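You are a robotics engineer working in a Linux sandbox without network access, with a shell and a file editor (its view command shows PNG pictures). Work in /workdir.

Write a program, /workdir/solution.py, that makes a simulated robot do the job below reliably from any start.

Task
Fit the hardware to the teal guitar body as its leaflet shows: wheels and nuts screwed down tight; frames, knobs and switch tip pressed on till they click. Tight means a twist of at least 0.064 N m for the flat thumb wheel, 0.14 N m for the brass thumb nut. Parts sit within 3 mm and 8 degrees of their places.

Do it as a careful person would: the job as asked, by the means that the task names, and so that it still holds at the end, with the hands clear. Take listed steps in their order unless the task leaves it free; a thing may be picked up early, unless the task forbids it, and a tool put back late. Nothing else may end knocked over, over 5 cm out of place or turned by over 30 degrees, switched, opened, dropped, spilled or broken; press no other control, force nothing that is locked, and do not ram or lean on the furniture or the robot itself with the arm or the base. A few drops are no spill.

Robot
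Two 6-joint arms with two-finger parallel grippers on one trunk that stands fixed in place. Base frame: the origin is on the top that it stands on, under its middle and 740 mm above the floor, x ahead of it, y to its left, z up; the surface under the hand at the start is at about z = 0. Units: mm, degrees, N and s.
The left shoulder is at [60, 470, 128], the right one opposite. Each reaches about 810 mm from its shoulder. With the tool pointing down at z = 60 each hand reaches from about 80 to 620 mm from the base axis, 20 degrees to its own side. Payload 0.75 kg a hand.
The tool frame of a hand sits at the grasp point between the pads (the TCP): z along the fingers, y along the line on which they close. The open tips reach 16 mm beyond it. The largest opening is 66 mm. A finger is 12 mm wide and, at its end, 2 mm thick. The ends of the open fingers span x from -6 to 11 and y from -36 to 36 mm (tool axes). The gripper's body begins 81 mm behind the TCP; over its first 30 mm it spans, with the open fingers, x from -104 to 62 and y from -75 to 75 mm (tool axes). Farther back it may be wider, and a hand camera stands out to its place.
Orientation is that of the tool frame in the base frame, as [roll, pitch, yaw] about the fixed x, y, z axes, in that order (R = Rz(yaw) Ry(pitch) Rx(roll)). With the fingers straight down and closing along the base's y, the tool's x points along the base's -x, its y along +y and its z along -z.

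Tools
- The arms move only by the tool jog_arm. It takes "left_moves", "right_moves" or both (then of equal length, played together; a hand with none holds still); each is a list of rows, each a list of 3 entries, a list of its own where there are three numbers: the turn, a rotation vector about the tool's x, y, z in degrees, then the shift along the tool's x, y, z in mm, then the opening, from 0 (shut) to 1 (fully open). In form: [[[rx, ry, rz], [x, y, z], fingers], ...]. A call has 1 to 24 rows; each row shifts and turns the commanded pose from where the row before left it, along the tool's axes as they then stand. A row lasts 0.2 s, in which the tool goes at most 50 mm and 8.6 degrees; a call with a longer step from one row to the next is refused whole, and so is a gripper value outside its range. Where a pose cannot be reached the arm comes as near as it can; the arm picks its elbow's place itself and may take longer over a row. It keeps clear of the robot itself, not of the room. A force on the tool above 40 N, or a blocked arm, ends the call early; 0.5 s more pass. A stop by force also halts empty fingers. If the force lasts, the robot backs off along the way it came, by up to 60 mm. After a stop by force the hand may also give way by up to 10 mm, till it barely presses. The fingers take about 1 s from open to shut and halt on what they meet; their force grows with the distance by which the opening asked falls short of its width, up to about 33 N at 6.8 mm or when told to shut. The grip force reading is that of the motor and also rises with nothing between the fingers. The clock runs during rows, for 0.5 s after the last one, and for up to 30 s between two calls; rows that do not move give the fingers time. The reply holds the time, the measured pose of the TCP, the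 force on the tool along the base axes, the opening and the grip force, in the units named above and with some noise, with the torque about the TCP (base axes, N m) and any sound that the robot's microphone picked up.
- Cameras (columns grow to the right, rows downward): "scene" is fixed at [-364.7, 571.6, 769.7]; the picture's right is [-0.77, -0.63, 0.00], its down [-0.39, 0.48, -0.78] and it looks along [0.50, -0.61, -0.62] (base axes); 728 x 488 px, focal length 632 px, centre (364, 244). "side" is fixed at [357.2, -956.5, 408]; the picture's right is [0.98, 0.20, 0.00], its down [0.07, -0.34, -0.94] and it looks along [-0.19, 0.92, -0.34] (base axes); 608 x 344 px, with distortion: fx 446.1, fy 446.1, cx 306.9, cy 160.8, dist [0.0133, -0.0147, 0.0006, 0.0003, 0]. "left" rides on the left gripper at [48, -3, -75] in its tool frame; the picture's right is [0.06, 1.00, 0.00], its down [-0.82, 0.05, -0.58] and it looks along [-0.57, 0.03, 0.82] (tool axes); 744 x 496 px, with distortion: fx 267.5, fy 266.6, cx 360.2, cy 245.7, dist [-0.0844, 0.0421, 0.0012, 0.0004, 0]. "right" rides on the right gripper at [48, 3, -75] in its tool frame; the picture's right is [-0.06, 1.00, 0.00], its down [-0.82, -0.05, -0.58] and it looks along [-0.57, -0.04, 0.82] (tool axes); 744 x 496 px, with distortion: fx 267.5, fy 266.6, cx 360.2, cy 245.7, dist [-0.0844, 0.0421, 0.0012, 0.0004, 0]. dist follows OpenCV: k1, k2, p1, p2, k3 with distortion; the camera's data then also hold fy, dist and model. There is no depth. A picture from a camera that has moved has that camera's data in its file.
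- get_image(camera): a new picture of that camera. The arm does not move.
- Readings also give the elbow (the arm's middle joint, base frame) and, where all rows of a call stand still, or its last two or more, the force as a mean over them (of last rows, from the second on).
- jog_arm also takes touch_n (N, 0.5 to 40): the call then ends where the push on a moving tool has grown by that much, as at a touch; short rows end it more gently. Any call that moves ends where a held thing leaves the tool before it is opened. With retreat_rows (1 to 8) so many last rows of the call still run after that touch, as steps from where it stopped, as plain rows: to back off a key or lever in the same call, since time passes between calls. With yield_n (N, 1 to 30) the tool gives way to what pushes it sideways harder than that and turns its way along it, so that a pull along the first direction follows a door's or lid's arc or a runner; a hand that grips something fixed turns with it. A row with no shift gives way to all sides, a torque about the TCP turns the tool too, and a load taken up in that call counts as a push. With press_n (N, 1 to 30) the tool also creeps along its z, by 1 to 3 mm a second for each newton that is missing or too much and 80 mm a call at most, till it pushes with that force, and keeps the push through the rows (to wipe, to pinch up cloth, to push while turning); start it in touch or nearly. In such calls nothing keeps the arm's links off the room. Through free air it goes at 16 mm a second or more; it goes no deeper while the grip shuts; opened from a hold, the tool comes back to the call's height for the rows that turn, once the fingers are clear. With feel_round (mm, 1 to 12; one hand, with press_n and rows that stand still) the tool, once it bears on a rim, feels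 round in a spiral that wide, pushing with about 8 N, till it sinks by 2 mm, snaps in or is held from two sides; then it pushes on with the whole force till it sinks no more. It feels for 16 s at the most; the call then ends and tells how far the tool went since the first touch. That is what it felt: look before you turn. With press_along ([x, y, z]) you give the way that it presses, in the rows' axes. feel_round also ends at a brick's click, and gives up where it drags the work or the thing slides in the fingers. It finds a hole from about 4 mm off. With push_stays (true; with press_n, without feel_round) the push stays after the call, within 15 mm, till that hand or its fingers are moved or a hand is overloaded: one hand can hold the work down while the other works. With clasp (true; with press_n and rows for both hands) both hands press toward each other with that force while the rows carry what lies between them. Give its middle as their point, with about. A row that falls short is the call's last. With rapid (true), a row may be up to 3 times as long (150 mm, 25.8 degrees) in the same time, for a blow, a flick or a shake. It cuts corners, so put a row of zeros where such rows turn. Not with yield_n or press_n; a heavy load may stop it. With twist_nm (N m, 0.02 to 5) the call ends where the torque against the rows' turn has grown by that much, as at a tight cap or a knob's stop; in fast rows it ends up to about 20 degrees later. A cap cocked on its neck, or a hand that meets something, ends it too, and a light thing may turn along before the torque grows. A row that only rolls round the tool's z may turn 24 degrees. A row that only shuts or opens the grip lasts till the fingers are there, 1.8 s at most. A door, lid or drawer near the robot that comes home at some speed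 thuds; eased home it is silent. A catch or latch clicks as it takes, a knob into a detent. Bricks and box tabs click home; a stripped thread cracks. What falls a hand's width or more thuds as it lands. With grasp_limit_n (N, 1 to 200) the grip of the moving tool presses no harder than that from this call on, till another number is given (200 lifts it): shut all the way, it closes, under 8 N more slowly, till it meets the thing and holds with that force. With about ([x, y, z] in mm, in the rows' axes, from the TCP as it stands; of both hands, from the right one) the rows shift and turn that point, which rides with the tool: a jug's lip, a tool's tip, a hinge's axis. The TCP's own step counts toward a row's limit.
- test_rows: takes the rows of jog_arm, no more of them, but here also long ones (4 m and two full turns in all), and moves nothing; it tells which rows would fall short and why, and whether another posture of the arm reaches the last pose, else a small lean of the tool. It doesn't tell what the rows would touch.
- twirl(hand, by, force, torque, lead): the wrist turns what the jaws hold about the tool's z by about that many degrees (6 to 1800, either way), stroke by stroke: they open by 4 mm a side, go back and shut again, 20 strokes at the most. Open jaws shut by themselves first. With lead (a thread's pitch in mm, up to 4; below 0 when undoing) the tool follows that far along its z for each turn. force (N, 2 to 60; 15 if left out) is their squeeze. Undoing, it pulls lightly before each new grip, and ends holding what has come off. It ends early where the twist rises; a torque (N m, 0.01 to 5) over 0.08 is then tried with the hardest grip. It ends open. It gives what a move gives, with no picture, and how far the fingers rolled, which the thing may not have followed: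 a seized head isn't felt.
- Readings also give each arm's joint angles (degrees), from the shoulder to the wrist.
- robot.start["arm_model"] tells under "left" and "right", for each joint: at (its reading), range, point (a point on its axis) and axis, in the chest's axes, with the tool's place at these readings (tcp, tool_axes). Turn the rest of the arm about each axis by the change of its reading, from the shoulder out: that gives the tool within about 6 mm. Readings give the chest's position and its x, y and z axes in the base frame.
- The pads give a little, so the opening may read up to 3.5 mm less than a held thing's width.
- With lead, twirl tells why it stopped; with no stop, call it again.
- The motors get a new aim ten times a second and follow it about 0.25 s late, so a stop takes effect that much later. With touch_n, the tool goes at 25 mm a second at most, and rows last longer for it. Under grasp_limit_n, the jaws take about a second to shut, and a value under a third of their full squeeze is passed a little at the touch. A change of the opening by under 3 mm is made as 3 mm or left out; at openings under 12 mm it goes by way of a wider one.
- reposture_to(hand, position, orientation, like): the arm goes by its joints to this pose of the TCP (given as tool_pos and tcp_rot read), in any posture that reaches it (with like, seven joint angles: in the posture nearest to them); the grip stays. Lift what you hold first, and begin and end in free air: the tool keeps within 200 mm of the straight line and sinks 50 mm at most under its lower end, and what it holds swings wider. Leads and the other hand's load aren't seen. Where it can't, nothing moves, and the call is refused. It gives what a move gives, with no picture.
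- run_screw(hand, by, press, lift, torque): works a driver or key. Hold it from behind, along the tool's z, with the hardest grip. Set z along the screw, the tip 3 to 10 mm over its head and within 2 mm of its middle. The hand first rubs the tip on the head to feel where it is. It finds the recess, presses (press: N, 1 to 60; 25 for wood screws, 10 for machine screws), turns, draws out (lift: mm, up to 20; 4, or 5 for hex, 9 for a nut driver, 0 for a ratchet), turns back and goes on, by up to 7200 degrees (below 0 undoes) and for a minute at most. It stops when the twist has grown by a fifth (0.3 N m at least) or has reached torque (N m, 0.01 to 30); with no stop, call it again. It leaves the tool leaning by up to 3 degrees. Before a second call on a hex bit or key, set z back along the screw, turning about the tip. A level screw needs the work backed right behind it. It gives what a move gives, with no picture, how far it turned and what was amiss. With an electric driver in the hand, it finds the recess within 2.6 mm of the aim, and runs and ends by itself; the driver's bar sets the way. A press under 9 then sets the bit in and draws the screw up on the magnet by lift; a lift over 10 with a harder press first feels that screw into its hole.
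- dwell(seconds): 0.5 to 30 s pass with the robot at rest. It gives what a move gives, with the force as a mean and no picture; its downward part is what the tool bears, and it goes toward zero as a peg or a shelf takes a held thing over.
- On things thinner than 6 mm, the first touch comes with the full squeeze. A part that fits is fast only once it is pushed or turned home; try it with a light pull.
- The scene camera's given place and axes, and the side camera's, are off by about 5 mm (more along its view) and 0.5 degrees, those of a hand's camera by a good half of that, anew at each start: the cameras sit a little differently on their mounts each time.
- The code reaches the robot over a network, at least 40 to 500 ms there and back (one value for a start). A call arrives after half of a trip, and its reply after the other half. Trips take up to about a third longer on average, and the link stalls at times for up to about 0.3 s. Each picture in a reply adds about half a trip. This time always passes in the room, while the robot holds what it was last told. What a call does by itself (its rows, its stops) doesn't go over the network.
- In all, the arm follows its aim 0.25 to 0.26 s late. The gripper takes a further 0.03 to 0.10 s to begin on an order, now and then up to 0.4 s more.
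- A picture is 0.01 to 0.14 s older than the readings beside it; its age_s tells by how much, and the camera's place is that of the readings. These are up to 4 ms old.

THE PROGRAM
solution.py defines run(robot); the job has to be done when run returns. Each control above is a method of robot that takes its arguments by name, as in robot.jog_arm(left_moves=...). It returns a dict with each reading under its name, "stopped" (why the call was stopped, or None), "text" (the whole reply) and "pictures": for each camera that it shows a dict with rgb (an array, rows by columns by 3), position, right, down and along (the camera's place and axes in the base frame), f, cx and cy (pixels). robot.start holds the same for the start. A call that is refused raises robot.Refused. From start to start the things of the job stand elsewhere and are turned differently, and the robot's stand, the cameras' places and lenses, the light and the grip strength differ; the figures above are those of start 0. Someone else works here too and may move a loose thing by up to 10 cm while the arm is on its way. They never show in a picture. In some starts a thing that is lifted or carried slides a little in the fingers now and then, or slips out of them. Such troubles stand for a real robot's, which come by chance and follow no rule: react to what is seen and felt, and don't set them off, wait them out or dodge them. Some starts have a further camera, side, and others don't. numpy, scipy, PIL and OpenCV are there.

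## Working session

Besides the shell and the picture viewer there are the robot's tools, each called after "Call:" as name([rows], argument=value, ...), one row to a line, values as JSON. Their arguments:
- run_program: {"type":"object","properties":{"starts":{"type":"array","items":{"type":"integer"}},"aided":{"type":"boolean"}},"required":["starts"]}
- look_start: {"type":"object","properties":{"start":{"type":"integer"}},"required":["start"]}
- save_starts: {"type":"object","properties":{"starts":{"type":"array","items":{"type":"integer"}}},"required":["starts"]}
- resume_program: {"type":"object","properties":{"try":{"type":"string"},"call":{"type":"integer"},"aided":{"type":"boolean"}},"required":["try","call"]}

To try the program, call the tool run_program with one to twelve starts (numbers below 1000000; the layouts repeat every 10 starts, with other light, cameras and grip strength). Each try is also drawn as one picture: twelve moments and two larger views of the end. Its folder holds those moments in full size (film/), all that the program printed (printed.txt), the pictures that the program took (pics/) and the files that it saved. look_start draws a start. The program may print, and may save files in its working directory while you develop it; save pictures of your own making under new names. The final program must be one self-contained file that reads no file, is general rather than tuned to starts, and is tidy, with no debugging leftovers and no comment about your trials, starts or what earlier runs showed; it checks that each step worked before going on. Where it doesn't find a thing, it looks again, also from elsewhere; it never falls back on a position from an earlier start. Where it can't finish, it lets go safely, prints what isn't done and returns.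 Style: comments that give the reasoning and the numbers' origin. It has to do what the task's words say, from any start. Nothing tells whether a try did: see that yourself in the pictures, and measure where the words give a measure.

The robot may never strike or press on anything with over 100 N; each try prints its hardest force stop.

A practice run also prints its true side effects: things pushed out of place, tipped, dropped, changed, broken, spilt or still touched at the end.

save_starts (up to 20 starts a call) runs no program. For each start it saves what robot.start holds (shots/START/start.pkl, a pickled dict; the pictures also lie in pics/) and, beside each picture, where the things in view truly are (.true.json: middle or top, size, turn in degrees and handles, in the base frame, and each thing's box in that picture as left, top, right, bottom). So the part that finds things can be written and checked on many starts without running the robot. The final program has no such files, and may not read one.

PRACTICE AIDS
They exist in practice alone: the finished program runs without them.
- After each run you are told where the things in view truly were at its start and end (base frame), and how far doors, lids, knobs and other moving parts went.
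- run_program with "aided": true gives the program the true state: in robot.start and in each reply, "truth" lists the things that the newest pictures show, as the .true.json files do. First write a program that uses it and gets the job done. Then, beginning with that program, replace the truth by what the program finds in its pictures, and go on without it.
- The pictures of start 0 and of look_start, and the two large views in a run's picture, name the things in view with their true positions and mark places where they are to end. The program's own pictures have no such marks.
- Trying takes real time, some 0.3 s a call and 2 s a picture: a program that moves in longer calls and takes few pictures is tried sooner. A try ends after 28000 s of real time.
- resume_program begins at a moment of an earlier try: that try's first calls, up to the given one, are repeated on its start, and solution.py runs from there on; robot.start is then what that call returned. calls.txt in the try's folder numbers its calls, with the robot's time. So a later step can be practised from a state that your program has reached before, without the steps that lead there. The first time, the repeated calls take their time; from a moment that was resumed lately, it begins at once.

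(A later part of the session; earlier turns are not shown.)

```bash
cd /workdir && cat src/7_find.py
```

```text
# ---------------------------------------------------------------- finding the parts

class Mosaic:
    """The edges of many pictures, laid into a plan of the bench at any height.

    Only edges that truly lie at that height fall on the same spot in all the pictures.
    """

    CELL, BLUR = 1.5, 1.6
    SLANT = 1.2   # tangent of the steepest slant at which a picture is still used

    def __init__(self, pictures):
        self.pictures = pictures
        eyes = np.array([picture.camera[:3, 3] for picture in pictures])
        self.corner = (eyes[:, :2] - eyes[:, 2:]).min(0).clip((-100, -560), None)
        far = (eyes[:, :2] + eyes[:, 2:]).max(0).clip(None, (720, 560))
        self.size = tuple(((far - self.corner) / self.CELL).astype(int))
        cells = np.stack(np.meshgrid(*[np.arange(2, n, 4) for n in self.size], indexing="ij"), -1)
        points = np.dstack([self.corner + cells * self.CELL, np.full(cells.shape[:2], 15)])
        views = sum(picture.shows(picture.pixels(points)) & self.steep(points - picture.camera[:3, 3])
                    for picture in pictures)
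        self.views = cv2.resize(views.astype(np.float32), self.size[::-1]).clip(1, None)
        edges = []
        for picture, eye in zip(pictures, eyes):
            rays, strength = copy(picture).edge_rays()   # the copy takes its blurred images with it
            steep = self.steep(rays[:, 0])
            edges.append((np.tile(eye, (steep.sum(), 1, 1)), rays[steep, :, :2] / rays[steep, :, 2:],
                          strength[steep]))
        self.eyes, self.slants, self.strengths = map(np.concatenate, zip(*edges))

    def steep(self, rays):
        return norm(rays[..., :2], axis=-1) < -self.SLANT * rays[..., 2]

    def draw(self, points, steps, weights, size):
        """Two planes with the length of the edges in each cell, by their doubled direction angle."""
        cells = np.round(points / self.CELL).astype(int)
        inside = np.all((cells >= 0) & (cells < size), axis=1)
        values = (weights * (steps @ (1, 1j)) ** 2 / (norm(steps, axis=1) + 1e-9))[inside]
        index = np.ravel_multi_index(cells[inside].T, size)
        return [np.bincount(index, part, np.prod(size)).reshape(size).astype(np.float32)
                for part in (values.real, values.imag)]

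    def plan(self, height):
        ends = self.eyes[..., :2] + self.slants * (height - self.eyes[..., 2:]) - self.corner
        planes = self.draw(ends.mean(1), ends[:, 1] - ends[:, 0], self.strengths, self.size)
        planes = [cv2.GaussianBlur(plane / self.views, (0, 0), self.BLUR / self.CELL) for plane in planes]
        return [plane / (np.hypot(*planes) / 0.4).clip(1) for plane in planes]

    def matches(self, shape, rest, period, allowed, count):
        """The poses at which a shape, lying as in rest but shifted and turned, fits the edges best."""
        points, directions = shape.contour(apply(inv(rest), (0, 0, 1e4)), smallest=8)
        points, directions = apply(rest, points), directions @ rest[:3, :3].T
        height, depth = np.percentile(points[:, 2], 60), 3.5
        if lean(rest) > 0.1:   # on its side it has edges at all heights
            height, depth = min(height, points[:, 2].mean()), 9
        top = np.abs(points[:, 2] - height) < depth
        points, directions = points[top], directions[top]
        sides, radius = np.eye(4)[side_of(points)], norm(points[:, :2], axis=1).max()
        half, planes, found = int(radius / self.CELL) + 2, self.plan(height), []
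        for yaw in np.arange(0, max(period, 1e-3), min(3.5 / radius, 0.26)):
            at, along = (apply(turn(2, yaw), a)[:, :2] for a in (points, directions))
            pattern = self.draw(at + half * self.CELL, along, 1 / len(at), (2 * half + 1,) * 2)
            score = sum(cv2.filter2D(plane, -1, kernel, borderType=cv2.BORDER_CONSTANT)
                        for plane, kernel in zip(planes, pattern))
            peaks = np.argwhere((score > 0.1) & (score >= 0.9 * cv2.dilate(score, np.ones((5, 5)))))
            peaks = peaks[allowed(self.corner + peaks * self.CELL)]
            # One long edge can outdo a small part, so the two weakest of its four sides count.
            wanted = (along @ (1, 1j)) ** 2
            uv = (peaks[:, None] + at / self.CELL)[..., ::-1]
            each = lookup(planes[0], uv) * wanted.real + lookup(planes[1], uv) * wanted.imag
            merit = np.sort(each @ sides / sides.sum(0).clip(1), axis=1)[:, :2].mean(1)
            found += [(merit[i], self.corner + peaks[i] * self.CELL, yaw) for i in np.argsort(-merit)[:200]]
        chosen = []
        for merit, at, yaw in sorted(found, key=lambda f: -f[0]):
            # A part on its side looks much the same from either end, so both ends get a chance.
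            if all(norm(at - other) > 9 or abs(wrap(yaw - turned)) > 0.45 * period > 1.5
                   for other, turned in chosen):
                chosen.append((at, yaw))
            if len(chosen) == count:
                break
        return [standing(*at, 0, yaw) @ rest for at, yaw in chosen]

    def piles(self, point, margin):
        """A pile of coarse plans round a point for each of 12 directions, its corner and its cell."""
        first = ((point[:2] - 180 - self.corner) / self.CELL).astype(int).clip(0, np.array(self.size) - 1)
        area = np.s_[first[0]:first[0] + 240:2, first[1]:first[1] + 240:2]
        plans = [self.plan(height) for height in range(0, 100, 4)]
        piles = [np.dstack([cv2.dilate(np.cos(angle) * a + np.sin(angle) * b, np.ones((2, 2)))[area]
                            for a, b in plans]) for angle in np.arange(12) * np.pi / 6]
        piles = [np.pad((1000 * pile.clip(0)).astype(np.int16), np.c_[margin, margin]) for pile in piles]
        return piles, np.r_[self.corner + first * self.CELL, 0], np.array([2 * self.CELL, 2 * self.CELL, 4])

    def leaning_matches(self, kind, point, count):
        """The poses near a point at which a part's top fits the edges best, at any height and slant."""
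        margin = np.array([20, 20, 12])   # cells; the longest part reaches this far from its middle
        piles, corner, cell = self.piles(point, margin)
        points, directions = kind.shape.contour(np.array([0, 0, 1e4]), smallest=8)
        height = np.percentile(points[:, 2], 60)
        top = np.nonzero(np.abs(points[:, 2] - height) < 3.5)[0]
        points, directions = (a[top[::len(top) // 48 + 1]] for a in (points - (0, 0, height), directions))
        sides, size = side_of(points), piles[0].shape - 2 * margin
        tilts = [turn(0, a) @ turn(1, b) for a, b in grid((30 * DEG, 10 * DEG), (36 * DEG, 18 * DEG))]
        yaws = np.arange(0, 2 * np.pi / kind.spins, 5 * DEG)
        turns = [turn(2, yaw) @ tilt for yaw in yaws for tilt in tilts]
        merits, best_turn = np.zeros(size, np.int16), np.zeros(size, int)
        for number, R in enumerate(turns):
            cells = np.round(apply(R, points) / cell).astype(int) + margin
            angles = np.angle((apply(R, directions)[:, :2] @ (1, 1j)) ** 2)
            sums = np.zeros((4, *size), np.int16)
            for side, pile, (i, j, k) in zip(sides, np.round(angles * 6 / np.pi).astype(int), cells):
                sums[side] += piles[pile][i:i + size[0], j:j + size[1], k:k + size[2]]
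            sums //= np.bincount(sides).astype(np.int16)[:, None, None, None]
            merit = sums.sum(0, np.int16) + 2 * sums.min(0)
            best_turn[merit > merits] = number
            merits = np.maximum(merits, merit)
        for _ in range(count):
            at = np.unravel_index(merits.argmax(), size)
            yield shift(*corner + cell * at) @ turns[best_turn[at]] @ shift(z=-height)
            merits[tuple(slice(max(i - 2, 0), i + 3) for i in at)] = 0


def side_of(points):
    """On which of its four sides each point of an outline lies."""
    across = points[:, :2] / np.abs(points[:, :2]).max(0)
    return np.c_[across, -across].argmax(1)


def unexplained(picture, things):
    """A picture with the edges of known things masked."""
    masked = Picture(picture.lens, picture.camera)
    masked.free = picture.free.copy()
    for i, (shape, T) in enumerate(things):
        points, _ = visible_edges(picture, shape, T, things[:i] + things[i + 1:])
        for u, v in picture.pixels(apply(T, points)):
            cv2.circle(masked.free, (round(u), round(v)), 3, 0, -1)
    return masked


def shown(picture, shape, T):
    """The share of a shape's edges that a picture can show."""
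    points = shape.contour(apply(inv(T), picture.camera[:3, 3]))[0]
    seen = apply(inv(picture.camera) @ T, points)
    return np.mean((seen[:, 2] > 15) & picture.shows(picture.project(seen)))


def close_ups(pictures, shape, T):
    """A shape's surroundings in the nearest pictures that show it."""
    rims = apply(T, corner_points(shape))
    near = sorted(pictures, key=lambda picture: norm(picture.camera[:3, 3] - rims.mean(0)))[:8]
    return [picture.window(rims) for picture in near if shown(picture, shape, T) > 0.75][:4]


def headings(pictures, kind, T):
    """The likeliest poses of a squat part on its side, of which a mosaic tells only where it lies."""
    centre, pictures = shift(*middle(kind, T)), close_ups(pictures, kind.shape, T)[:1]
    poses = [centre @ turn(2, yaw * DEG) @ inv(centre) @ T for yaw in range(0, 360, 12)]
    return search(pictures, kind.shape, poses, grid((6, 1), (6, 1), (0, 1)), keep=2) if pictures else []


def appraise(pictures, shape, T):
    """Fit a shape in each of its close-ups: its pose, mean support and the fits."""
    centre, fits = apply(T, corner_points(shape).mean(0)), []
    for picture in close_ups(pictures, shape, T):
        # Away from the guitar, where the arms were surveyed, a picture's pose is some mm off.
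        start = search([picture], shape, [T], grid((5, 1), (5, 1), (0, 1)), keep=1)[0]
        fits.append((picture, fit([picture], shape, start, (2, 2, 0.7, 0.01, 0.01, 0.07), (),
                                  (3, 2, 1.5), pivot=shift(*centre))))
    if not fits:
        return T, 0.0, []
    weights = np.array([f.support for _, f in fits]) + 1e-3
    step = np.average([to_vector(inv(T) @ f.pose) for _, f in fits], 0, weights ** 4)
    return T @ from_vector(step), weights.mean(), fits


def settled(pictures, kind, T, others):
    """The pose of a part that may lie at any height and slant, fitted in all its close-ups at once."""
    return fit(close_ups(pictures, kind.shape, T), kind.shape, T, (3, 3, 4, 0.15, 0.15, 0.08), others,
               (5, 4, 3, 2, 1.5), shift(*middle(kind, T))).pose


def pole_support(fits):
    """How well a fitted pickup's poles show, in the picture that shows them best."""
    poles = [fit([picture], POLES, f.pose, (0.5, 0.5, 0.3, 0.003, 0.003, 0.01), (), (2, 1.5))
             for picture, f in fits]
    return max([found.support for found in poles if found.count > 40], default=0)


def faces(pictures, kind, T):
    """A fallen pickup's pose, rolled about its length to where its sides and its poles fit best."""
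    centre = shift(z=kind.height / 2)
    rolled = [T @ centre @ turn(1, angle * DEG) @ inv(centre) for angle in range(0, 360, 90)]
    options = [appraise(pictures, PICKUP, shift(z=underside(kind, T) - underside(kind, P)) @ P)
               for P in rolled]
    return max(options, key=lambda option: option[1] + pole_support(option[2]) / 2)[0]


def tint(picture, shape, T):
    """A shape's colour against the wood round it, as logarithms: brightness, and blue over red."""
    rims = corner_points(shape)
    centre = rims.mean(0)
    inside = picture.pixels(apply(T, centre + 0.75 * (rims - centre)))
    around = picture.pixels(apply(T, centre) + along_circle(norm(rims - centre, axis=1).max() + 12, 0)[0])
    rgb, wood = (lookup(picture.fine, uv[picture.shows(uv) | ~picture.shows(uv).any()]) + 3
                 for uv in (inside, around))
    rgb = np.log(rgb / np.median(wood, 0))
    return np.percentile(rgb.mean(1), 35), np.median(rgb[:, 2] - rgb[:, 0])


def colour_gap(kind, fits):
    """How unlike the kind a fitted thing looks."""
    if kind.shape is PICKUP:
        if lean(fits[0][1].pose) > 45 * DEG:
            return 0.3
        if pole_support(fits) < 0.55:   # 0.85 or more if it is the right way up
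            return 1.0
        # Glare can make a black cover bright, but never over half as bright as its steel poles.
        poles = np.array([points.mean(0) for points, _ in PICKUP.marks])
        cover, steel = ([np.median(lookup(picture.fine, picture.pixels(apply(f.pose, points)))) + 3
                         for picture, f in fits] for points in (poles * (0, 1, 1), poles))
        return float((np.mean(np.divide(cover, steel)) > 0.7) != (kind is SILVER_PICKUP))
    tints = np.array([tint(picture, kind.shape, f.pose) for picture, f in fits])
    if kind is SWITCH_TIP:
        # Cream lies between the wood (0 to 0.06) and steel (over 0.4).  Upright, it shows its shady side.
        bright, blue = kind.colour if lean(fits[0][1].pose) > 45 * DEG else (0.1, 0.18)
        return 3 * abs(np.median(tints[:, 1]) - blue) + (tints[:, 0].max() < bright - 0.25)
    # Glare bleaches brass, so the yellowest view counts.
    return (0.3 * abs(tints[:, 0].mean().clip(BLACK[0], SILVER[0]) - kind.colour[0])
            + abs(tints[:, 1].min().clip(-0.3, 0.4) - np.clip(kind.colour[1], -0.3, 0.4)))


def teal_share(kind, fits):
    """How much of a fitted thing is the guitar's lacquer, seen between things that stand on it."""
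    pieces = [corner_points(Shape([solid])) for solid in kind.shape.solids]
    inner = np.vstack([rims + 0.25 * (rims.mean(0) - rims) for rims in pieces])
    rgb = np.vstack([lookup(picture.fine, picture.pixels(apply(f.pose, inner))) for picture, f in fits])
    return np.mean(tealness(*rgb.T) > 0.8)


def rests(kind, odd, fall):
    """The ways in which a part may lie: its pose, the turn after which it looks the same, its floor.

    The odd ones are turned over, half on a rack's edge and, if it has fallen from that high, on the guitar.
    """
    usual, period = np.eye(4), 0 if kind.spins == ROUND else 2 * np.pi / kind.spins
    if kind is SWITCH_TIP:
        usual, period = lying(kind), 2 * np.pi
    if not odd:
        return [(shift(z=z) @ usual, period, min(z, BOARD)) for z in {0, BOARD, BOARD + kind.perch}]
    # A small part that does not roll may also come to lie on the frames and the pickguard, or on
    # the pickups and the tailpiece.
    tops = BODY_HEIGHT + np.array((0, 10, 16) if period == 0 else (0,))
    ways = [(shift(z=z) @ usual, period, z) for z in tops]
    others = []
    if kind.shape is PICKUP and fall > 0:
        others = [(resting(kind, turn(1, np.pi)), np.pi), (lying(kind), np.pi)]
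    if kind.spins == ROUND and kind.height > 5:
        others = [(np.eye(4), 0) if kind is SWITCH_TIP else (lying(kind), 2 * np.pi)]
        ways += [(resting(kind, turn(0, angle * DEG) @ usual), 2 * np.pi, BOARD)
                 for angle in ((-20, 20) if kind is SWITCH_TIP else (18, 32))]
< truncated lines 262-320 >
... closing line."""
    down = -pictures[-1].tool[2, :3]
    pads = shift(*PAD) @ turn(1, np.arctan2(down[0], down[2]))
    pictures = [copy(picture) for picture in pictures]
    for picture in pictures:
        picture.camera = picture.arm.mount
    spread = np.array([0.7, 0.3, 1.6, 0.015, 0.03, 0.1 if kind is PICKGUARD else 0.015])
    spread /= np.sqrt(len(pictures))   # they all show it from one side, and so err alike
    best = fit(pictures, kind.shape, grip, spread, pivot=pads)
    if best.support < 0.9:
        poses = [pads @ turn(1, a * DEG) @ inv(pads) @ grip for a in range(-24, 25, 4)]
        far = max((fit(pictures, kind.shape, T, spread * (2, 1, 1, 1, 3, 1), pivot=pads)
                   for T in search(pictures, kind.shape, poses, grid((9, 0.7), (0, 1), (9, 0.7)))),
                  key=lambda f: f.support)
        if far.support > best.support + max(0.08, 0.4 * (1 - best.support)):
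            best = far
    if kind.shape is PICKUP:
        # Glare shifts the rounded edges of a cover by up to 2 mm; the poles in its top are sharp.
        return best._replace(pose=fit(pictures, POLES, best.pose, spread, (), (3, 2, 1.5), pads).pose)
    return best


def spot_seated(picture, step, place, others):
    """Fit a part at its place: home, or caught higher up, level or tipped."""
    kind, heights = step.kind, np.arange(0, step.entry - step.seat + 2, 3)
    home = fit([picture], kind.shape, place, (1, 1, 2, 0.04, 0.04, 0.03), others)
    if home.support > 0.9 * kind.clarity:
        return home
    angles = (-16, -8, 8, 16) if kind.height < kind.width else ()   # a tall part would have toppled
    tips = [np.eye(4)] + [turn(axis, angle * DEG) for axis in (0, 1) for angle in angles]
    poses = [shift(z=z) @ place @ tip for z in heights for tip in tips]
    caught = max((fit([picture], kind.shape, T, (2, 2, 2, 0.1, 0.1, 0.05), others)
                  for T in search([picture], kind.shape, poses, grid((4, 1), (4, 1), (0, 1)), keep=5)),
                 key=lambda f: f.support)
    return caught if caught.support > home.support + 0.15 else home


def spot_body(picture, body, fitted, others, reach=0):
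    """Fit the body near a pose.  fitted are the parts on it, in its axes; others may hide some of it."""
    # From close by little of the outline shows, and that alone would let the fit slide along it.
    whole, starts = Assembly(BODY, fitted), [body]
    if reach:
        starts += search([picture], whole, [body @ turn(2, a * DEG) for a in range(-4, 5)],
                         grid((reach, 1), (reach, 1), (0, 1)), blur=1.5, keep=2)
    return max((fit([picture], whole, T, (3, 3, 2, 0.01, 0.01, 0.02), others, (5, 3, 2, 1.5))
                for T in starts), key=lambda f: f.support)


def spot_body_roughly(picture, start, others=()):
    return fit([picture], BODY, start, [10] * 3 + [0.07] * 3, others, (16, 12, 8, 5, 3, 2, 1.5))


def disc(radius, at):
    return along_circle(radius, 0, at)[0][:, :2]


class Part:
    def __init__(self, kind, pose):
        self.kind, self.pose = kind, pose


class Bench:
    """What is known to be where."""

    def __init__(self, arms, body):
        self.body, self.loose, self.done, self.racks = body, [], [], {}
        self.doubted = []     # the parts that seemed to be somewhere from afar, but not from close by
        self.missed = []      # the tool poses from which the hand failed to see or to take a part
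        self.shunned = []     # the points at which a part could not be put down as planned
        self.fallen = {}      # the kinds of which one has gone missing, and the points at which it did
        # Till the leaflet has been found, all the bench behind the guitar is left alone.
        self.card, self.card_margin = standing(*apply(body, (175, 60, 0))[:2], 0), 90
        angles = (np.arange(8) + 0.5) * np.pi / 4
        octagon = 110 * np.c_[np.cos(angles), np.sin(angles)]
        # The robot's trunk and the arms' feet, and the other jobs that lie left and right of this one.
        self.fixtures = [(75, disc(48, (0, 0))), (500, disc(30, (-15, 0))),
                         (40, rectangle(1000, 400, (300, 675))), (300, rectangle(300, 400, (660, 700))),
                         (100, rectangle(1000, 300, (300, -750)))]
        for arm in arms:
            self.fixtures += [(14, octagon + arm.shoulder[:2]), (300, disc(66, arm.shoulder[:2]))]

    def seat(self, step, body=None):
        return (self.body if body is None else body) @ standing(*step.at, step.seat, step.yaw)

    def fitted(self, body=None, without=None):
        return [(step.kind.shape, self.seat(step, body)) for step in self.done if step is not without]

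    def spare(self, kind):
        return [part for part in self.loose if part.kind is kind]

    def doubts(self, kind, T):
        return sum(part.kind is kind and norm(middle(kind, T) - middle(kind, part.pose)) < 10
                   for part in self.doubted)

    def mistrust(self, tools):
        """A cost for each of an array of tool poses, so that a failed grip is next tried from elsewhere."""
        return 5.0 * sum((1 - apart(tools, T) / (40 * DEG)).clip(0) for T in self.missed)

    def over_mat(self, points, margin):
        return np.all(np.abs(apply(inv(self.body), points)[..., :2] - MAT_MIDDLE) - margin < MAT_REACH, -1)

    def by_mat(self, kind, T):
        """Whether a part is on the mat or close to it, where it may stand askew and is hard to see."""
        return self.over_mat(apply(T, corner_points(kind.shape)), 14).any()

    def slab(self):
        return BODY_HEIGHT, apply(self.body, body_outline(6)[0])[:, :2]

    def things(self, without=None):
        loose = [(part.kind.shape, part.pose) for part in self.loose if part is not without]
        return [(BODY, self.body)] + self.fitted() + loose

    def terrain(self, without=None, racks=True):
        things = self.things(without)
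        things += [(rack if racks else Shape(rack.solids[:1]), T) for rack, T in self.racks.items()]
        found = [column for thing in things for column in columns(*thing)]
        found.append(self.slab())
        # The leaflet leans back as a staircase; the wall stands 400 mm behind the body's origin.
        for depth in range(0, 160, 10):
            strip = rectangle(200 - depth, CARD_WIDTH + 2 * self.card_margin, (100 + depth / 2, 0))
            outline = apply(self.card, np.c_[strip, np.zeros(4)])[:, :2]
            found.append(((depth + 15) * np.tan(CARD_SLOPE), outline))
        found.append((500, rectangle(400, 1800, (self.body[0, 3] + 600, 0))))
        return Terrain(self.fixtures + found)

    def find_card(self, pictures):
        starts = [self.card @ turn(2, yaw * DEG) @ turn(1, -CARD_SLOPE) for yaw in np.arange(-9, 10, 1.5)]
        best = max((fit(pictures, CARD, T, (20, 20, 2, 0.003, 0.003, 0.1), (), (8, 5, 3, 2), shift(*T[:3, 3]))
                    for T in search(pictures, CARD, starts, grid((75, 3), (120, 3), (0, 1)), blur=2.5)),
                   key=lambda f: f.support)
        if best.support > 0.35:
            self.card, self.card_margin = standing(*best.pose[:2, 3], 0, heading(best.pose)), 10

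    def floors(self, part):
        """The heights at which a part may lie: at a rack it may be beside it, on its board or perched."""
        floor, terrain = underside(part.kind, part.pose), self.terrain(without=part, racks=False)
        rims = apply(part.pose, corner_points(part.kind.shape))
        heights = [z for z in {0, BOARD, BOARD + part.kind.perch}
                   if terrain.at(terrain.offers(min(z, BOARD)), rims).any() and abs(z - floor) < 9]
        return heights or [floor]

    def missing(self, kind):
        return sum(step.kind is kind and step not in self.done for step in STEPS) - len(self.spare(kind))

    def find_parts(self, pictures, last_resort=False):
        """Find the racks in the pictures, and add the missing parts that they show to the loose ones."""
        if not pictures:
            return
        for part in list(self.loose):
            # One that someone has moved, or that a finger has pushed aside, is found anew.
            _, support, fits = appraise(pictures, part.kind.shape, part.pose)
            if len(fits) > 2 and support < 0.55 * part.kind.clarity:
                note('   gone', part.kind.name, fmt(part.pose), round(support / part.kind.clarity, 2))   #D
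                self.loose.remove(part)
        mosaic = Mosaic(pictures)
        for rack in (WHEEL_RACK, RING_RACK):
            self.find_rack(rack, mosaic)
        # From afar a true part mostly has three quarters of its clarity or more, other things about 0.6.
        # As a last resort those get a close look too.
        for odd, least in [(False, 0.68), (True, 0.68)] + [(False, 0.58)] * last_resort:
            for kind in KINDS:
                if self.missing(kind) > 0:
                    self.find_kind(kind, mosaic, odd, least)

    def find_rack(self, rack, mosaic):
        terrain = self.terrain(racks=False)
        for T in mosaic.matches(rack, np.eye(4), np.pi, lambda at: terrain.at(terrain.heights, at) < 25, 2):
            T, support, _ = appraise(mosaic.pictures, rack, T)
            note('   rack', fmt(T), round(support, 2), len(_))   #D
            clear = np.median(terrain.at(terrain.near, apply(T, rack.solids[0].top[0]))) < 10
            if clear and support > (0.75 if rack in self.racks else 0.62):
                self.racks[rack] = standing(*T[:2, 3], 0, heading(T))
                return

    def known(self):
        """A height map of the posts and the known parts, grown by 5 mm: no other part can be in them."""
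        parts = Terrain([column for thing in self.things() for column in columns(*thing)])
        return parts.grown(parts.heights, 5)

    def leaning(self, kind, pictures, point):
        """The merit and pose of a part that has fallen near a point, on whatever it leans."""
        things, terrain, found = self.things() + list(self.racks.items()), self.terrain(racks=False), []
        mosaic = Mosaic([unexplained(picture, things) for picture in pictures])
        for T in mosaic.leaning_matches(kind, point, 6):
            T = settled(pictures, kind, T, things)
            if kind.shape is PICKUP:
                T = settled(pictures, kind, faces(pictures, kind, T), things)
            T, support, fits = appraise(pictures, kind.shape, T)
            merit = support / kind.clarity - 0.2 * self.doubts(kind, T) - 0.1 * max(3 - len(fits), 0) ** 2
            # It has to lie on something, and not in it.
            rims = apply(T, corner_points(kind.shape))
            gaps = rims[:, 2] - terrain.at(terrain.heights, rims)
            note('   leaning', kind.name, fmt(T), round(merit, 2), len(fits), 'gaps %.1f %.1f' % (np.percentile(gaps, 25), gaps.min()))   #D
            if np.percentile(gaps, 25) > -5 and gaps.min() < 12:
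                found.append((merit, T))
        return max(found, key=lambda f: f[0], default=(0, None))

    def find_fallen(self, kind, pictures, point):
        """Find the missing parts in pictures from round the point at which one of this kind fell."""
        merit, T = self.leaning(kind, pictures, point) if pictures and kind is not SWITCH_TIP else (0, None)
        before = self.spare(kind)
        self.find_parts(pictures)
        # Some slant can be read into any part, so it has to fit clearly better than lying flat does.
        flats = [part for part in self.spare(kind) if part not in before]
        rival = max([0] + [appraise(pictures, kind.shape, part.pose)[1] / kind.clarity for part in flats])
        if merit > max(0.8, rival + 0.1) and (flats or self.missing(kind)):
            self.loose = [part for part in self.loose if part not in flats] + [Part(kind, T)]

    def find_kind(self, kind, mosaic, odd, least):
        terrain, known, found = self.terrain(racks=False), self.known(), []
        bare = Terrain([self.slab()] + [columns(rack, T)[0] for rack, T in self.racks.items()])
        fall = max((point[2] for point in self.fallen.get(kind, [])), default=0)
        for rest, period, floor in rests(kind, odd, fall):
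            allowed = (bare if floor in (BOARD, BODY_HEIGHT) else terrain).offers(floor)
            grounds = [floor]   # what may be under it
            if floor == BOARD and (len(self.racks) < 2 or underside(kind, rest) < 1):
                grounds.append(0)   # it is on a rack that has not been found, or half on one
            if floor == BOARD and len(self.racks) < 2:
                allowed |= terrain.offers(0)
            # A part may lie on something as flat as the switch ring; what stands on a pot is a fitted knob.
            allowed &= known < floor + (3.5 if floor <= BODY_HEIGHT else 1.5)
            count = 14 if kind is SWITCH_TIP and not odd else 6   # the tip has few edges to stand out by
            poses = mosaic.matches(kind.shape, rest, period, lambda at: terrain.at(allowed, at), count)
            if kind.shape is PICKUP and odd:
                poses = [faces(mosaic.pictures, kind, T) for T in poses]
            elif kind is not SWITCH_TIP and lean(rest) > 45 * DEG:
                poses = [P for T in poses for P in headings(mosaic.pictures, kind, T)]
            for T in poses:
                T, support, fits = appraise(mosaic.pictures, kind.shape, T)
                merit = support / kind.clarity - 0.2 * max(self.doubts(kind, T) - 1, 0)
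                if merit > least:
                    # Colours are judged against the wood, which a part that fell on the mat is far from.
                    on_mat = kind in self.fallen and kind.shape is not PICKUP and self.over_mat(T[:3, 3], 15)
                    gap = 1.5 * teal_share(kind, fits) if on_mat else colour_gap(kind, fits)
                    # At a wrong height the pictures disagree about where it is.
                    scatter = norm(np.std([middle(kind, f.pose) for _, f in fits], 0))
                    # At a rack's edge both heights fit, and the rack's outline has to decide.
                    under = bare.at(bare.heights, apply(T, corner_points(kind.shape)))
                    merit -= 0.15 * (floor <= BOARD and BOARD * (np.mean(under > 0) > 0.3) not in grounds)
                    note('   cand', kind.name, fmt(T), round(merit, 2), round(gap, 2), round(scatter, 1), len(fits))   #D
                    found += [(merit - gap / 2 - scatter / 20, T)] if gap < 0.55 else []
        for _, T in sorted(found, key=lambda f: -f[0]):
            rims = apply(T, corner_points(kind.shape))
            # A frame's edges can pass for those of a pickup that lies across it.
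            core = rims.mean(0) + (rims - rims.mean(0)) * (0.5 if kind.shape is PICKUP else 0)
            at_rims, at_core = terrain.at(known, [rims, core]) > rims[:, 2].min() + 4.5
            if self.missing(kind) > 0 and at_rims.mean() < 0.5 and not at_core.any():
                self.loose.append(Part(kind, T))
                known = self.known()
```

```bash
cd /workdir && sed -n 258,322p src/7_find.py; sed -n 308,372p src/8_job.py
```

```text
    if kind.spins == ROUND and kind.height > 5:
        others = [(np.eye(4), 0) if kind is SWITCH_TIP else (lying(kind), 2 * np.pi)]
        ways += [(resting(kind, turn(0, angle * DEG) @ usual), 2 * np.pi, BOARD)
                 for angle in ((-20, 20) if kind is SWITCH_TIP else (18, 32))]
    ways += [(shift(z=z) @ other, period, z) for other, period in others for z in (0, BOARD, BODY_HEIGHT)]
    return [way for way in ways if fall > BODY_HEIGHT or way[2] < BODY_HEIGHT]


def spot(picture, kind, T, reach, floors):
    """Fit a part that lies within reach of the pose T, in a picture from close by.

    floors are the heights of what it may lie on; with more than one it may also be tilted.
    """
    centre, upright = shift(*middle(kind, T)), flat(T)
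    if kind.spins < ROUND:
        fans = [np.arange(-0.6 * reach, 0.6 * reach + 1, 2)]
    elif upright:
        fans = [[0]]
    else:
        fan = np.arange(-90, 90, 10) if reach > 5 else np.zeros(1)
        fans = [fan, fan + 180]
    lifts = np.subtract(floors, underside(kind, T)) if reach > 5 else [0]
    spin = 1e-4 if kind.spins == ROUND and upright else 0.1

    def refit(P, tilt):
        for _ in range(2):
            found = fit([picture], kind.shape, P, (4, 4, 1.2, tilt, tilt, spin),
                        pivot=shift(*middle(kind, P)))
            if upright and tilt < 0.1:
                break
            P = found.pose
        return found

    def merit(found):
        # A part on its side looks much the same from either end, and one picture hardly tells how
        # high it lies.  So it takes clear proof to turn it round, or to put it on another floor.
        turned = found.pose[:3, 2] @ T[:3, 2] < np.cos(35 * DEG)
        moved = len(floors) > 1 and abs(middle(kind, found.pose)[2] - centre[2, 3]) > 4.5
        return found.support - 0.1 * turned - 0.2 * moved

    starts = []
    for fan, z in product(fans, lifts):
        poses = [shift(z=z) @ centre @ turn(2, yaw * DEG) @ inv(centre) @ T for yaw in fan]
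        starts += search([picture], kind.shape, poses, grid((reach, 0.8), (reach, 0.8), (0, 1)), keep=5)
    best = max((refit(start, 0.01) for start in starts), key=merit)
    if len(floors) > 1 and best.support < 0.75:
        tilted = max((refit(start, 0.2) for start in starts), key=merit)
        return tilted if merit(tilted) > merit(best) + 0.15 else best
    return best


def squared(kind, grip):
    """A part's pose in the tool's axes once the jaws have squared it up and centred it."""
    centre, axes = middle(kind, grip), grip[:3, :3].T
    across = max([*axes, *-axes], key=lambda axis: axis[1])
    if kind.spins == ROUND:
        across = (0, 1, 0) - axes[2, 1] * axes[2]
    righting = Rotation.align_vectors([(0, 1, 0)], [across])[0].as_matrix()
    return pose(righting, centre * (1, 0, 1)) @ shift(*-centre) @ grip


def spot_in_hand(pictures, kind, grip):
    """Fit a held part, in the tool's axes.  It can only slide down, or turn about the closing line."""
    down = -pictures[-1].tool[2, :3]
    pads = shift(*PAD) @ turn(1, np.arctan2(down[0], down[2]))

    def put_down(self, wanted=None):
        arm, kind, goal = self.arm, self.held, self.spot_for_held(wanted)
        if wanted is not None and norm(middle(kind, goal) - middle(kind, wanted)) > 5:
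            self.bench.shunned.append(middle(kind, wanted))   # or the next plan would be the same
        tool = goal @ inv(self.grip)
        self.go(arm, shift(z=30) @ tool)
        corrected = goal @ inv(self.see_held([]).pose)
        if self.has_room(arm, corrected):
            tool = corrected
        for height in (20, 13, 6):
            arm.move(shift(z=height) @ tool)
        arm.lower(tool, 12)
        note('put down', fmt(goal), 'sunk %.1f' % -arm.miss(tool)[2], tool is corrected)   #D
        self.bench.loose.append(Part(kind, shift(*arm.miss(tool)[:2]) @ goal))
        self.let_go()

    def let_go(self):
        arm = self.arm
        arm.relax()
        arm.set_fingers(max(arm.width + 1.5, self.span) + RELEASE_GAP)
        self.held = None
        arm.move(shift(z=35) @ arm.tool, 8)

    # -------- fitting

    def see_place(self, picture, step, seat, hiding, reach=0):
        """Where a picture shows the pose seat, which is in the body's axes."""
        body = self.body
        found = spot_body(picture, body, self.bench.fitted(np.eye(4)), hiding, reach)
        note('  body', fv(inv(body @ seat) @ found.pose @ seat), round(found.support, 2), found.count)   #D
        if found.support < 0.5:
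            crop(picture, [(BODY, found.pose)], found.pose[:3, 3], 'nobody') if 0 else keep(picture, 'nobody', B=body)   #D
            self.find_body()
            raise Trouble("the guitar is not where it was")
        self.body, self.bench.body = found.pose, level(found.pose)
        if step.kind is not CREAM_FRAME or self.placed:
            return self.body @ seat
        # A frame has to go over its pickup, which has a millimetre of play in its cavity.
        pickup = self.body @ seat @ shift(z=-CAVITY_DEPTH)
        found = fit([picture], PICKUP, pickup, (0.7, 0.7, 0.1, 0.003, 0.003, 0.02), hiding, (3, 2, 1.5))
        note('  pickup', fv(inv(pickup) @ found.pose), round(found.support, 2))   #D
        return found.pose @ shift(z=CAVITY_DEPTH)

    def align(self, step):
        """Bring the held part over its place; returns its pose when seated.

        Part and place are measured in one picture, so the arm's own errors drop out.
        """
        arm, above = self.arm, step.entry - step.seat
        self.offers += 1
        goal = self.suiting([self.bench.seat(step)], above + HOVERS[0])
        if self.offers > 3 and step.kind in TWO_FACED and step.kind in self.bench.fallen:
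            self.grip = self.grip @ shift(z=step.kind.height) @ turn(0, np.pi)
        if goal is None or self.offers > 3:
            self.put_down()
            raise Trouble("the grip does not suit the place")
        self.body, seat = self.bench.body, inv(self.bench.body) @ goal
        self.go(arm, shift(z=above + HOVERS[0]) @ goal @ inv(self.grip))
        pictures = []
        for height in HOVERS:
            found = self.see_held(pictures)
            picture, hiding = pictures[-1], [(step.kind.shape, pictures[-1].tool @ found.pose)]
            goal = self.see_place(picture, step, seat, hiding, 12 if height == HOVERS[0] else 0)
            if height in (HOVERS[0], HOVERS[-1]): crop(picture, hiding + [(BODY, self.body)] + self.bench.fitted(self.body), middle(step.kind, hiding[0][1]), 'align', P=hiding[0][1], B=self.body, G=self.grip)   #D
```

```bash
cd /workdir && awk '/===== 3/{f=1} f' runs/044_start226/notes.txt | grep -v "cand\|leaning" | cut -c1-200 | head -70
```

```text
[274] ===== 3 pickup frame  
[275]   < test_rows right hand would fall short: row 8, 9, 10, 11, 12, 13 (row 8: the arm would meet the other arm; short by 16.0 mm and 3.0 degrees; no clear posture reaches the last pose from here; 
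[275] plan pickup frame right 11.2 (113.4 104.8 -0.5|0.0 -0.3 49.7) tool (116.8 101.8 20.5|-0.4 -35.0 140.0) regrip (510.0 -360.0 0.0|0.0 0.0 90.0)
[280] spot (-0.08 -0.62 0.51|0.08 -0.11 -0.37) z -0.2 1.09 312 T[113.0, 111.0] yaw -130.0 tilt 0 z [0.0, 9.0]
[283] spot (-0.29 0.67 -0.26|-0.32 -0.20 0.02) z -0.6 1.1 289 T[113.0, 111.0] yaw -130.0 tilt 0 z [0.0, 9.0]
[288] at grip [ 0.86 -0.21  0.71]
[289] shut 45.7 [0.44 0.08 0.59]
[291] in hand (-0.21 -0.01 -0.19|-0.39 0.02 0.23) 0.78 245 w 45.7
[293]   <  row 17: the held thing left the tool [cmd=meas]
[293] TROUBLE stopped in row 17 (right hand): the held thing left the tool
[297] ===== 3 pickup frame  
[312]    rack (389.3 -410.3 -0.4|-0.1 -0.2 97.7) 0.74 1
[312]    rack (382.6 -346.4 -2.8|0.3 -1.3 97.5) 0.37 1
[312]    rack (360.8 -343.2 -0.7|0.1 -0.2 121.0) 0.36 1
[312]    rack (371.7 -347.6 -0.1|0.0 -0.0 115.3) 0.17 1
[312] seek pickup frame ['(391.4 -392.6 9.1|10.3 0.9 32.0)'] T[394.0, -384.0] yaw 32.0 tilt 172 z [6.0, 28.0] T[340.0, 28.0] yaw 92.0 tilt 0 z [42.0, 51.0]
[372] TROUBLE it lies where no hand can take it
[372] FAILED it lies where no hand can take it
[373] ===== 4 thumb wheel  
[375] plan thumb wheel right 1.0 (412.3 -346.4 12.1|-0.0 0.0 0.0) tool (415.2 -345.6 28.8|-0.0 0.0 15.0) fit 
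[377] spot (0.00 -0.73 0.38|0.06 -0.01 -0.00) z 12.5 0.95 69 T[416.0, -339.0] yaw -82.0 tilt 0 z [12.0, 18.0]
[380] spot (-0.18 -0.10 -0.18|-0.00 -0.01 0.00) z 12.3 0.92 70 T[416.0, -339.0] yaw -82.0 tilt 0 z [12.0, 18.0]
[384] at grip [0.11 0.42 0.26]
[385] shut 17.6 [-0.01  0.3   0.07]
[389] DROP (411.8 -310.5 114.3|-0.1 -0.4 21.1) T[415.0, -340.0] yaw -90.0 tilt 0 z [12.0, 18.0]
[389] TROUBLE dropped
[393] ===== 4 thumb wheel  
[408]    rack (391.5 -409.7 -0.8|-0.1 0.3 98.0) 0.76 3
[408]    rack (366.9 -343.4 0.1|0.2 0.1 117.2) 0.23 3
[408]    rack (363.2 -346.1 -0.4|0.3 -0.2 121.0) 0.33 3
[408] seek thumb wheel ['(357.6 -354.1 12.1|-0.0 -0.0 0.0)', '(411.6 -346.4 12.0|-0.1 -0.0 0.0)'] T[361.0, -347.0] yaw -82.0 tilt 0 z [12.0, 18.0] T[415.0, -340.0] yaw -90.0 tilt 0 z [12.0, 18.0]
[410] plan thumb wheel right 1.0 (357.6 -354.1 12.1|-0.0 -0.0 0.0) tool (360.2 -352.6 28.8|-0.0 0.0 30.0) fit 
[412] spot (-0.14 -1.39 -0.06|0.02 -0.02 -0.00) z 12.0 0.71 70 T[361.0, -347.0] yaw -82.0 tilt 0 z [12.0, 18.0]
[415] spot (-0.09 0.17 0.05|0.01 -0.03 -0.00) z 12.1 0.71 70 T[361.0, -347.0] yaw -82.0 tilt 0 z [12.0, 18.0]
[421] at grip [ 0.15 -0.37 -0.38]
[422] shut 16.7 [-0.32 -0.65 -1.04]
[425] in hand (0.10 0.02 0.63|0.00 0.13 -0.00) 0.51 43 w 16.7
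[425]   body (-2.92 -0.52 -0.36|0.12 0.07 -0.06) 0.62 337
[427] in hand (0.15 -0.01 0.61|-0.01 -0.07 0.00) 0.5 86 w 16.7
[427]   body (-0.14 -0.10 -0.01|-0.02 -0.14 0.03) 0.67 312
[428] in hand (0.07 -0.03 0.71|-0.03 -0.03 0.00) 0.47 43 w 16.7
[430] in hand (0.00 0.03 -0.02|-0.02 0.36 -0.00) 0.44 43 w 16.7
[435]     lower 7.0 [ 4.25  3.3  15.  ] [ 1.63  1.91 17.48]
[435] put down (510.0 -360.0 0.0|0.0 0.0 -75.0) sunk -15.0 True
[438] TROUBLE it has turned in the fingers
[440] ===== 4 thumb wheel  
[442] plan thumb wheel right 1.0 (411.6 -346.4 12.0|-0.1 -0.0 0.0) tool (414.1 -344.8 28.7|-0.1 -0.0 30.0) fit 
[444] spot (-11.37 7.51 -0.00|-0.00 0.00 -0.00) z 12.0 0.15 61 T[517.0, -351.0] yaw -96.0 tilt 9 z [14.0, 24.0]
[459]    gone thumb nut (551.7 -426.1 -0.1|-0.0 -0.0 -0.0) 0.24
[459]    gone thumb wheel (514.2 -356.7 0.0|0.0 0.0 -75.0) 0.52
[459]    rack (523.5 -420.6 0.1|-0.3 -0.2 73.7) 0.57 1
[459]    rack (567.1 -442.0 0.1|-0.1 -0.1 92.0) 0.39 1
[459]    rack (537.7 -350.9 0.2|-0.5 0.0 94.4) 0.52 3
[459]    rack (548.3 -349.0 0.4|-0.2 -0.0 87.0) 0.45 2
[459] seek thumb wheel [] T[517.0, -351.0] yaw -96.0 tilt 9 z [14.0, 24.0] T[568.0, -366.0] yaw -114.0 tilt 9 z [23.0, 33.0]
[474]    rack (523.9 -421.1 0.3|-0.0 0.1 73.5) 0.61 2
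[474]    rack (530.4 -422.9 0.1|0.1 -0.3 73.6) 0.56 2
[474]    rack (537.3 -350.9 0.3|-0.6 0.2 94.6) 0.51 4
[474]    rack (547.8 -349.2 0.3|-0.2 -0.0 87.3) 0.37 4
[474] seek thumb wheel [] T[517.0, -351.0] yaw -96.0 tilt 9 z [14.0, 24.0] T[568.0, -366.0] yaw -114.0 tilt 9 z [23.0, 33.0]
[569]    rack (521.1 -423.4 0.1|-0.7 0.0 73.0) 0.45 4
[569]    rack (518.0 -432.8 -0.1|0.2 -0.1 73.6) 0.43 4
[569]    rack (398.5 286.9 1.4|-0.2 -0.2 64.2) 0.92 4
[569] seek thumb wheel [] T[517.0, -351.0] yaw -96.0 tilt 9 z [14.0, 24.0] T[568.0, -366.0] yaw -114.0 tilt 9 z [23.0, 33.0]
[649]    rack (527.0 -422.0 0.0|0.0 0.0 77.7) 0.0 0
[649]    rack (525.5 -432.5 0.0|0.0 0.0 77.7) 0.0 0
[649]    rack (398.9 287.8 1.8|0.4 -0.0 64.0) 0.89 3
[649] seek thumb wheel [] T[517.0, -351.0] yaw -96.0 tilt 9 z [14.0, 24.0] T[568.0, -366.0] yaw -114.0 tilt 9 z [23.0, 33.0]
[649] TROUBLE it is nowhere to be seen
[649] FAILED it is nowhere to be seen
```

```bash
cd /workdir && cat tmp/rp.py; ls runs/044_start226 | head -40; grep -n "def flat" -A4 src/*.py; grep -n "def lean" -A4 src/*.py; grep -n "def heading" -A4 src/*.py; grep -n "^ROUND" src/*.py; cat tmp/t81.py
```

```text
exec(open('tmp/ld.py').read())
K={k.name:k for k in KINDS}
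Arm.allows=lambda s,T:True
def replay(run,n):
    S=pickle.load(open(f'runs/{run}/s_{n:04d}.pkl','rb')); B,cal=pickle.load(open(f'runs/{run}/cal.pkl','rb')); arms=[]
    for side,off,m in cal: a=Arm(FakeRobot(2),side,[]); a.offsets=off; a.mount=m; arms.append(a)
    b=Bench(arms,S['body']); b.card,b.card_margin=S['card']; b.loose=[Part(K[k],T) for k,T in S['loose']]; b.doubted=[Part(K[k],T) for k,T in S['doubted']]
    b.done=[STEPS[i] for i in S['done']]; b.racks={r:T for r,T in zip((WHEEL_RACK,RING_RACK),S['racks']) if T is not None}; b.fallen={K[k]:v if isinstance(v,list) else [np.array([0,0,v])] for k,v in S['fallen'].items()}
    kind=K[S['kind']]; truth=[t for t in S['truth'] if all(w in t['name'] for w in kind.name.split()) and ('frame' in t['name'])==(kind is CREAM_FRAME)]
    return b,arms,[picof(k) for k in S['pictures']],kind,truth
def searches(run): return sorted(int(f[-8:-4]) for f in glob.glob(f'runs/{run}/s_*.pkl'))
def first_after(run,n): return min(k for k in searches(run) if k>n)
def ts(truth): return ' '.join(f"T{t['centre']} yaw {t['yaw']} tilt {t['tilt']} z {t['foot_top_z']}" for t in truth).replace('.0','')
def views(P,at,items=(),r=80,n=5,size=300):
    out=[]
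    for p in sorted(P,key=lambda p:norm(p.camera[:3,3]-at))[:n]:
        u,v=p.pixels(np.array([at],float))[0].astype(int); z=size/2/r
        big=np.pad(overlay(p,list(items),'',z),((size,size),(size,size),(0,0))); U,V=int(np.clip(u*z,0,744*z))+size//2,int(np.clip(v*z,0,496*z))+size//2
        out.append(big[V:V+size,U:U+size])
    return out+[np.zeros((size,size,3),np.uint8)]*(n-len(out))
c_0135.jpg
c_0138.jpg
c_0166.jpg
c_0169.jpg
c_0177.jpg
c_0181.jpg
c_0195.jpg
c_0198.jpg
c_0201.jpg
c_0212.jpg
c_0221.jpg
c_0225.jpg
c_0239.jpg
c_0243.jpg
c_0246.jpg
c_0256.jpg
c_0260.jpg
c_0280.jpg
c_0283.jpg
c_0377.jpg
c_0380.jpg
c_0412.jpg
c_0415.jpg
c_0425.jpg
c_0444.jpg
c_0668.jpg
c_0672.jpg
c_1009.jpg
c_1140.jpg
c_1351.jpg
c_1354.jpg
c_1386.jpg
c_1389.jpg
c_1398.jpg
c_1402.jpg
c_1414.jpg
c_1419.jpg
c_1422.jpg
c_1450.jpg
c_1453.jpg
src/1_base.py:71:def flat(T):
src/1_base.py-72-    """Whether a pose is upright or upside down."""
src/1_base.py-73-    return abs(T[2, 2]) > np.cos(8 * DEG)
src/1_base.py-74-
src/1_base.py-75-
src/1_base.py:66:def lean(T):
src/1_base.py-67-    """Angle between a pose's z axis and straight up."""
src/1_base.py-68-    return np.arccos(np.clip(T[2, 2], -1, 1))
src/1_base.py-69-
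src/1_base.py-70-
--
src/7_find.py:95:    def leaning_matches(self, kind, point, count):
src/7_find.py-96-        """The poses near a point at which a part's top fits the edges best, at any height and slant."""
src/7_find.py-97-        margin = np.array([20, 20, 12])   # cells; the longest part reaches this far from its middle
src/7_find.py-98-        piles, corner, cell = self.piles(point, margin)
src/7_find.py-99-        points, directions = kind.shape.contour(np.array([0, 0, 1e4]), smallest=8)
--
src/7_find.py:499:    def leaning(self, kind, pictures, point):
src/7_find.py-500-        """The merit and pose of a part that has fallen near a point, on whatever it leans."""
src/7_find.py-501-        things, terrain, found = self.things() + list(self.racks.items()), self.terrain(racks=False), []
src/7_find.py-502-        mosaic = Mosaic([unexplained(picture, things) for picture in pictures])
src/7_find.py-503-        for T in mosaic.leaning_matches(kind, point, 6):
src/1_base.py:62:def heading(T):
src/1_base.py-63-    return np.arctan2(T[1, 0], T[0, 0])
src/1_base.py-64-
src/1_base.py-65-
src/1_base.py-66-def lean(T):
--
src/7_find.py:155:def headings(pictures, kind, T):
src/7_find.py-156-    """The likeliest poses of a squat part on its side, of which a mosaic tells only where it lies."""
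src/7_find.py-157-    centre, pictures = shift(*middle(kind, T)), close_ups(pictures, kind.shape, T)[:1]
src/7_find.py-158-    poses = [centre @ turn(2, yaw * DEG) @ inv(centre) @ T for yaw in range(0, 360, 12)]
src/7_find.py-159-    return search(pictures, kind.shape, poses, grid((6, 1), (6, 1), (0, 1)), keep=2) if pictures else []
src/3_models.py:108:ROUND = 24
exec(open('tmp/d1.py').read().split("if __name__")[0])
def one(run):
    cv2.setNumThreads(1); b,arms=bench(run); s=run[4:]+':'; t=time.time()
    for step in STEPS:
        s+=' '+''.join(w[0] for w in step.kind.name.split()).upper()[:2]+step.kind.name[-1]
        if not b.spare(step.kind): s+='MISSING'; b.done.append(step); continue
        for k in range(6):
            way,part=min(((plan(arms,b,p,step),p) for p in b.loose if p.kind is step.kind),key=lambda o:o[0].cost)
            if not np.isfinite(way.cost):
                way=plan_shove(arms,b,part,step)
                if way is None: s+=' STUCK'+fmt(part.pose); break
                s+=' SHOVE[%.0f,%.0f]'%tuple(part.pose[:2,3])
            s+=f'{way.arm.side[0]}{way.cost:.0f}'
            if way.purpose=='fit': break
            s+='>[%.0f,%.0f%s]'%(*way.goal[:2,3],'L' if lean(way.goal)>1 else ''); part.pose=way.goal
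        b.loose.remove(part); b.done.append(step)
    return s+f' {time.time()-t:.0f}s'
if __name__=='__main__':
    from multiprocessing import Pool
    print('\n'.join(Pool(2).map(one,SCANS)))
```

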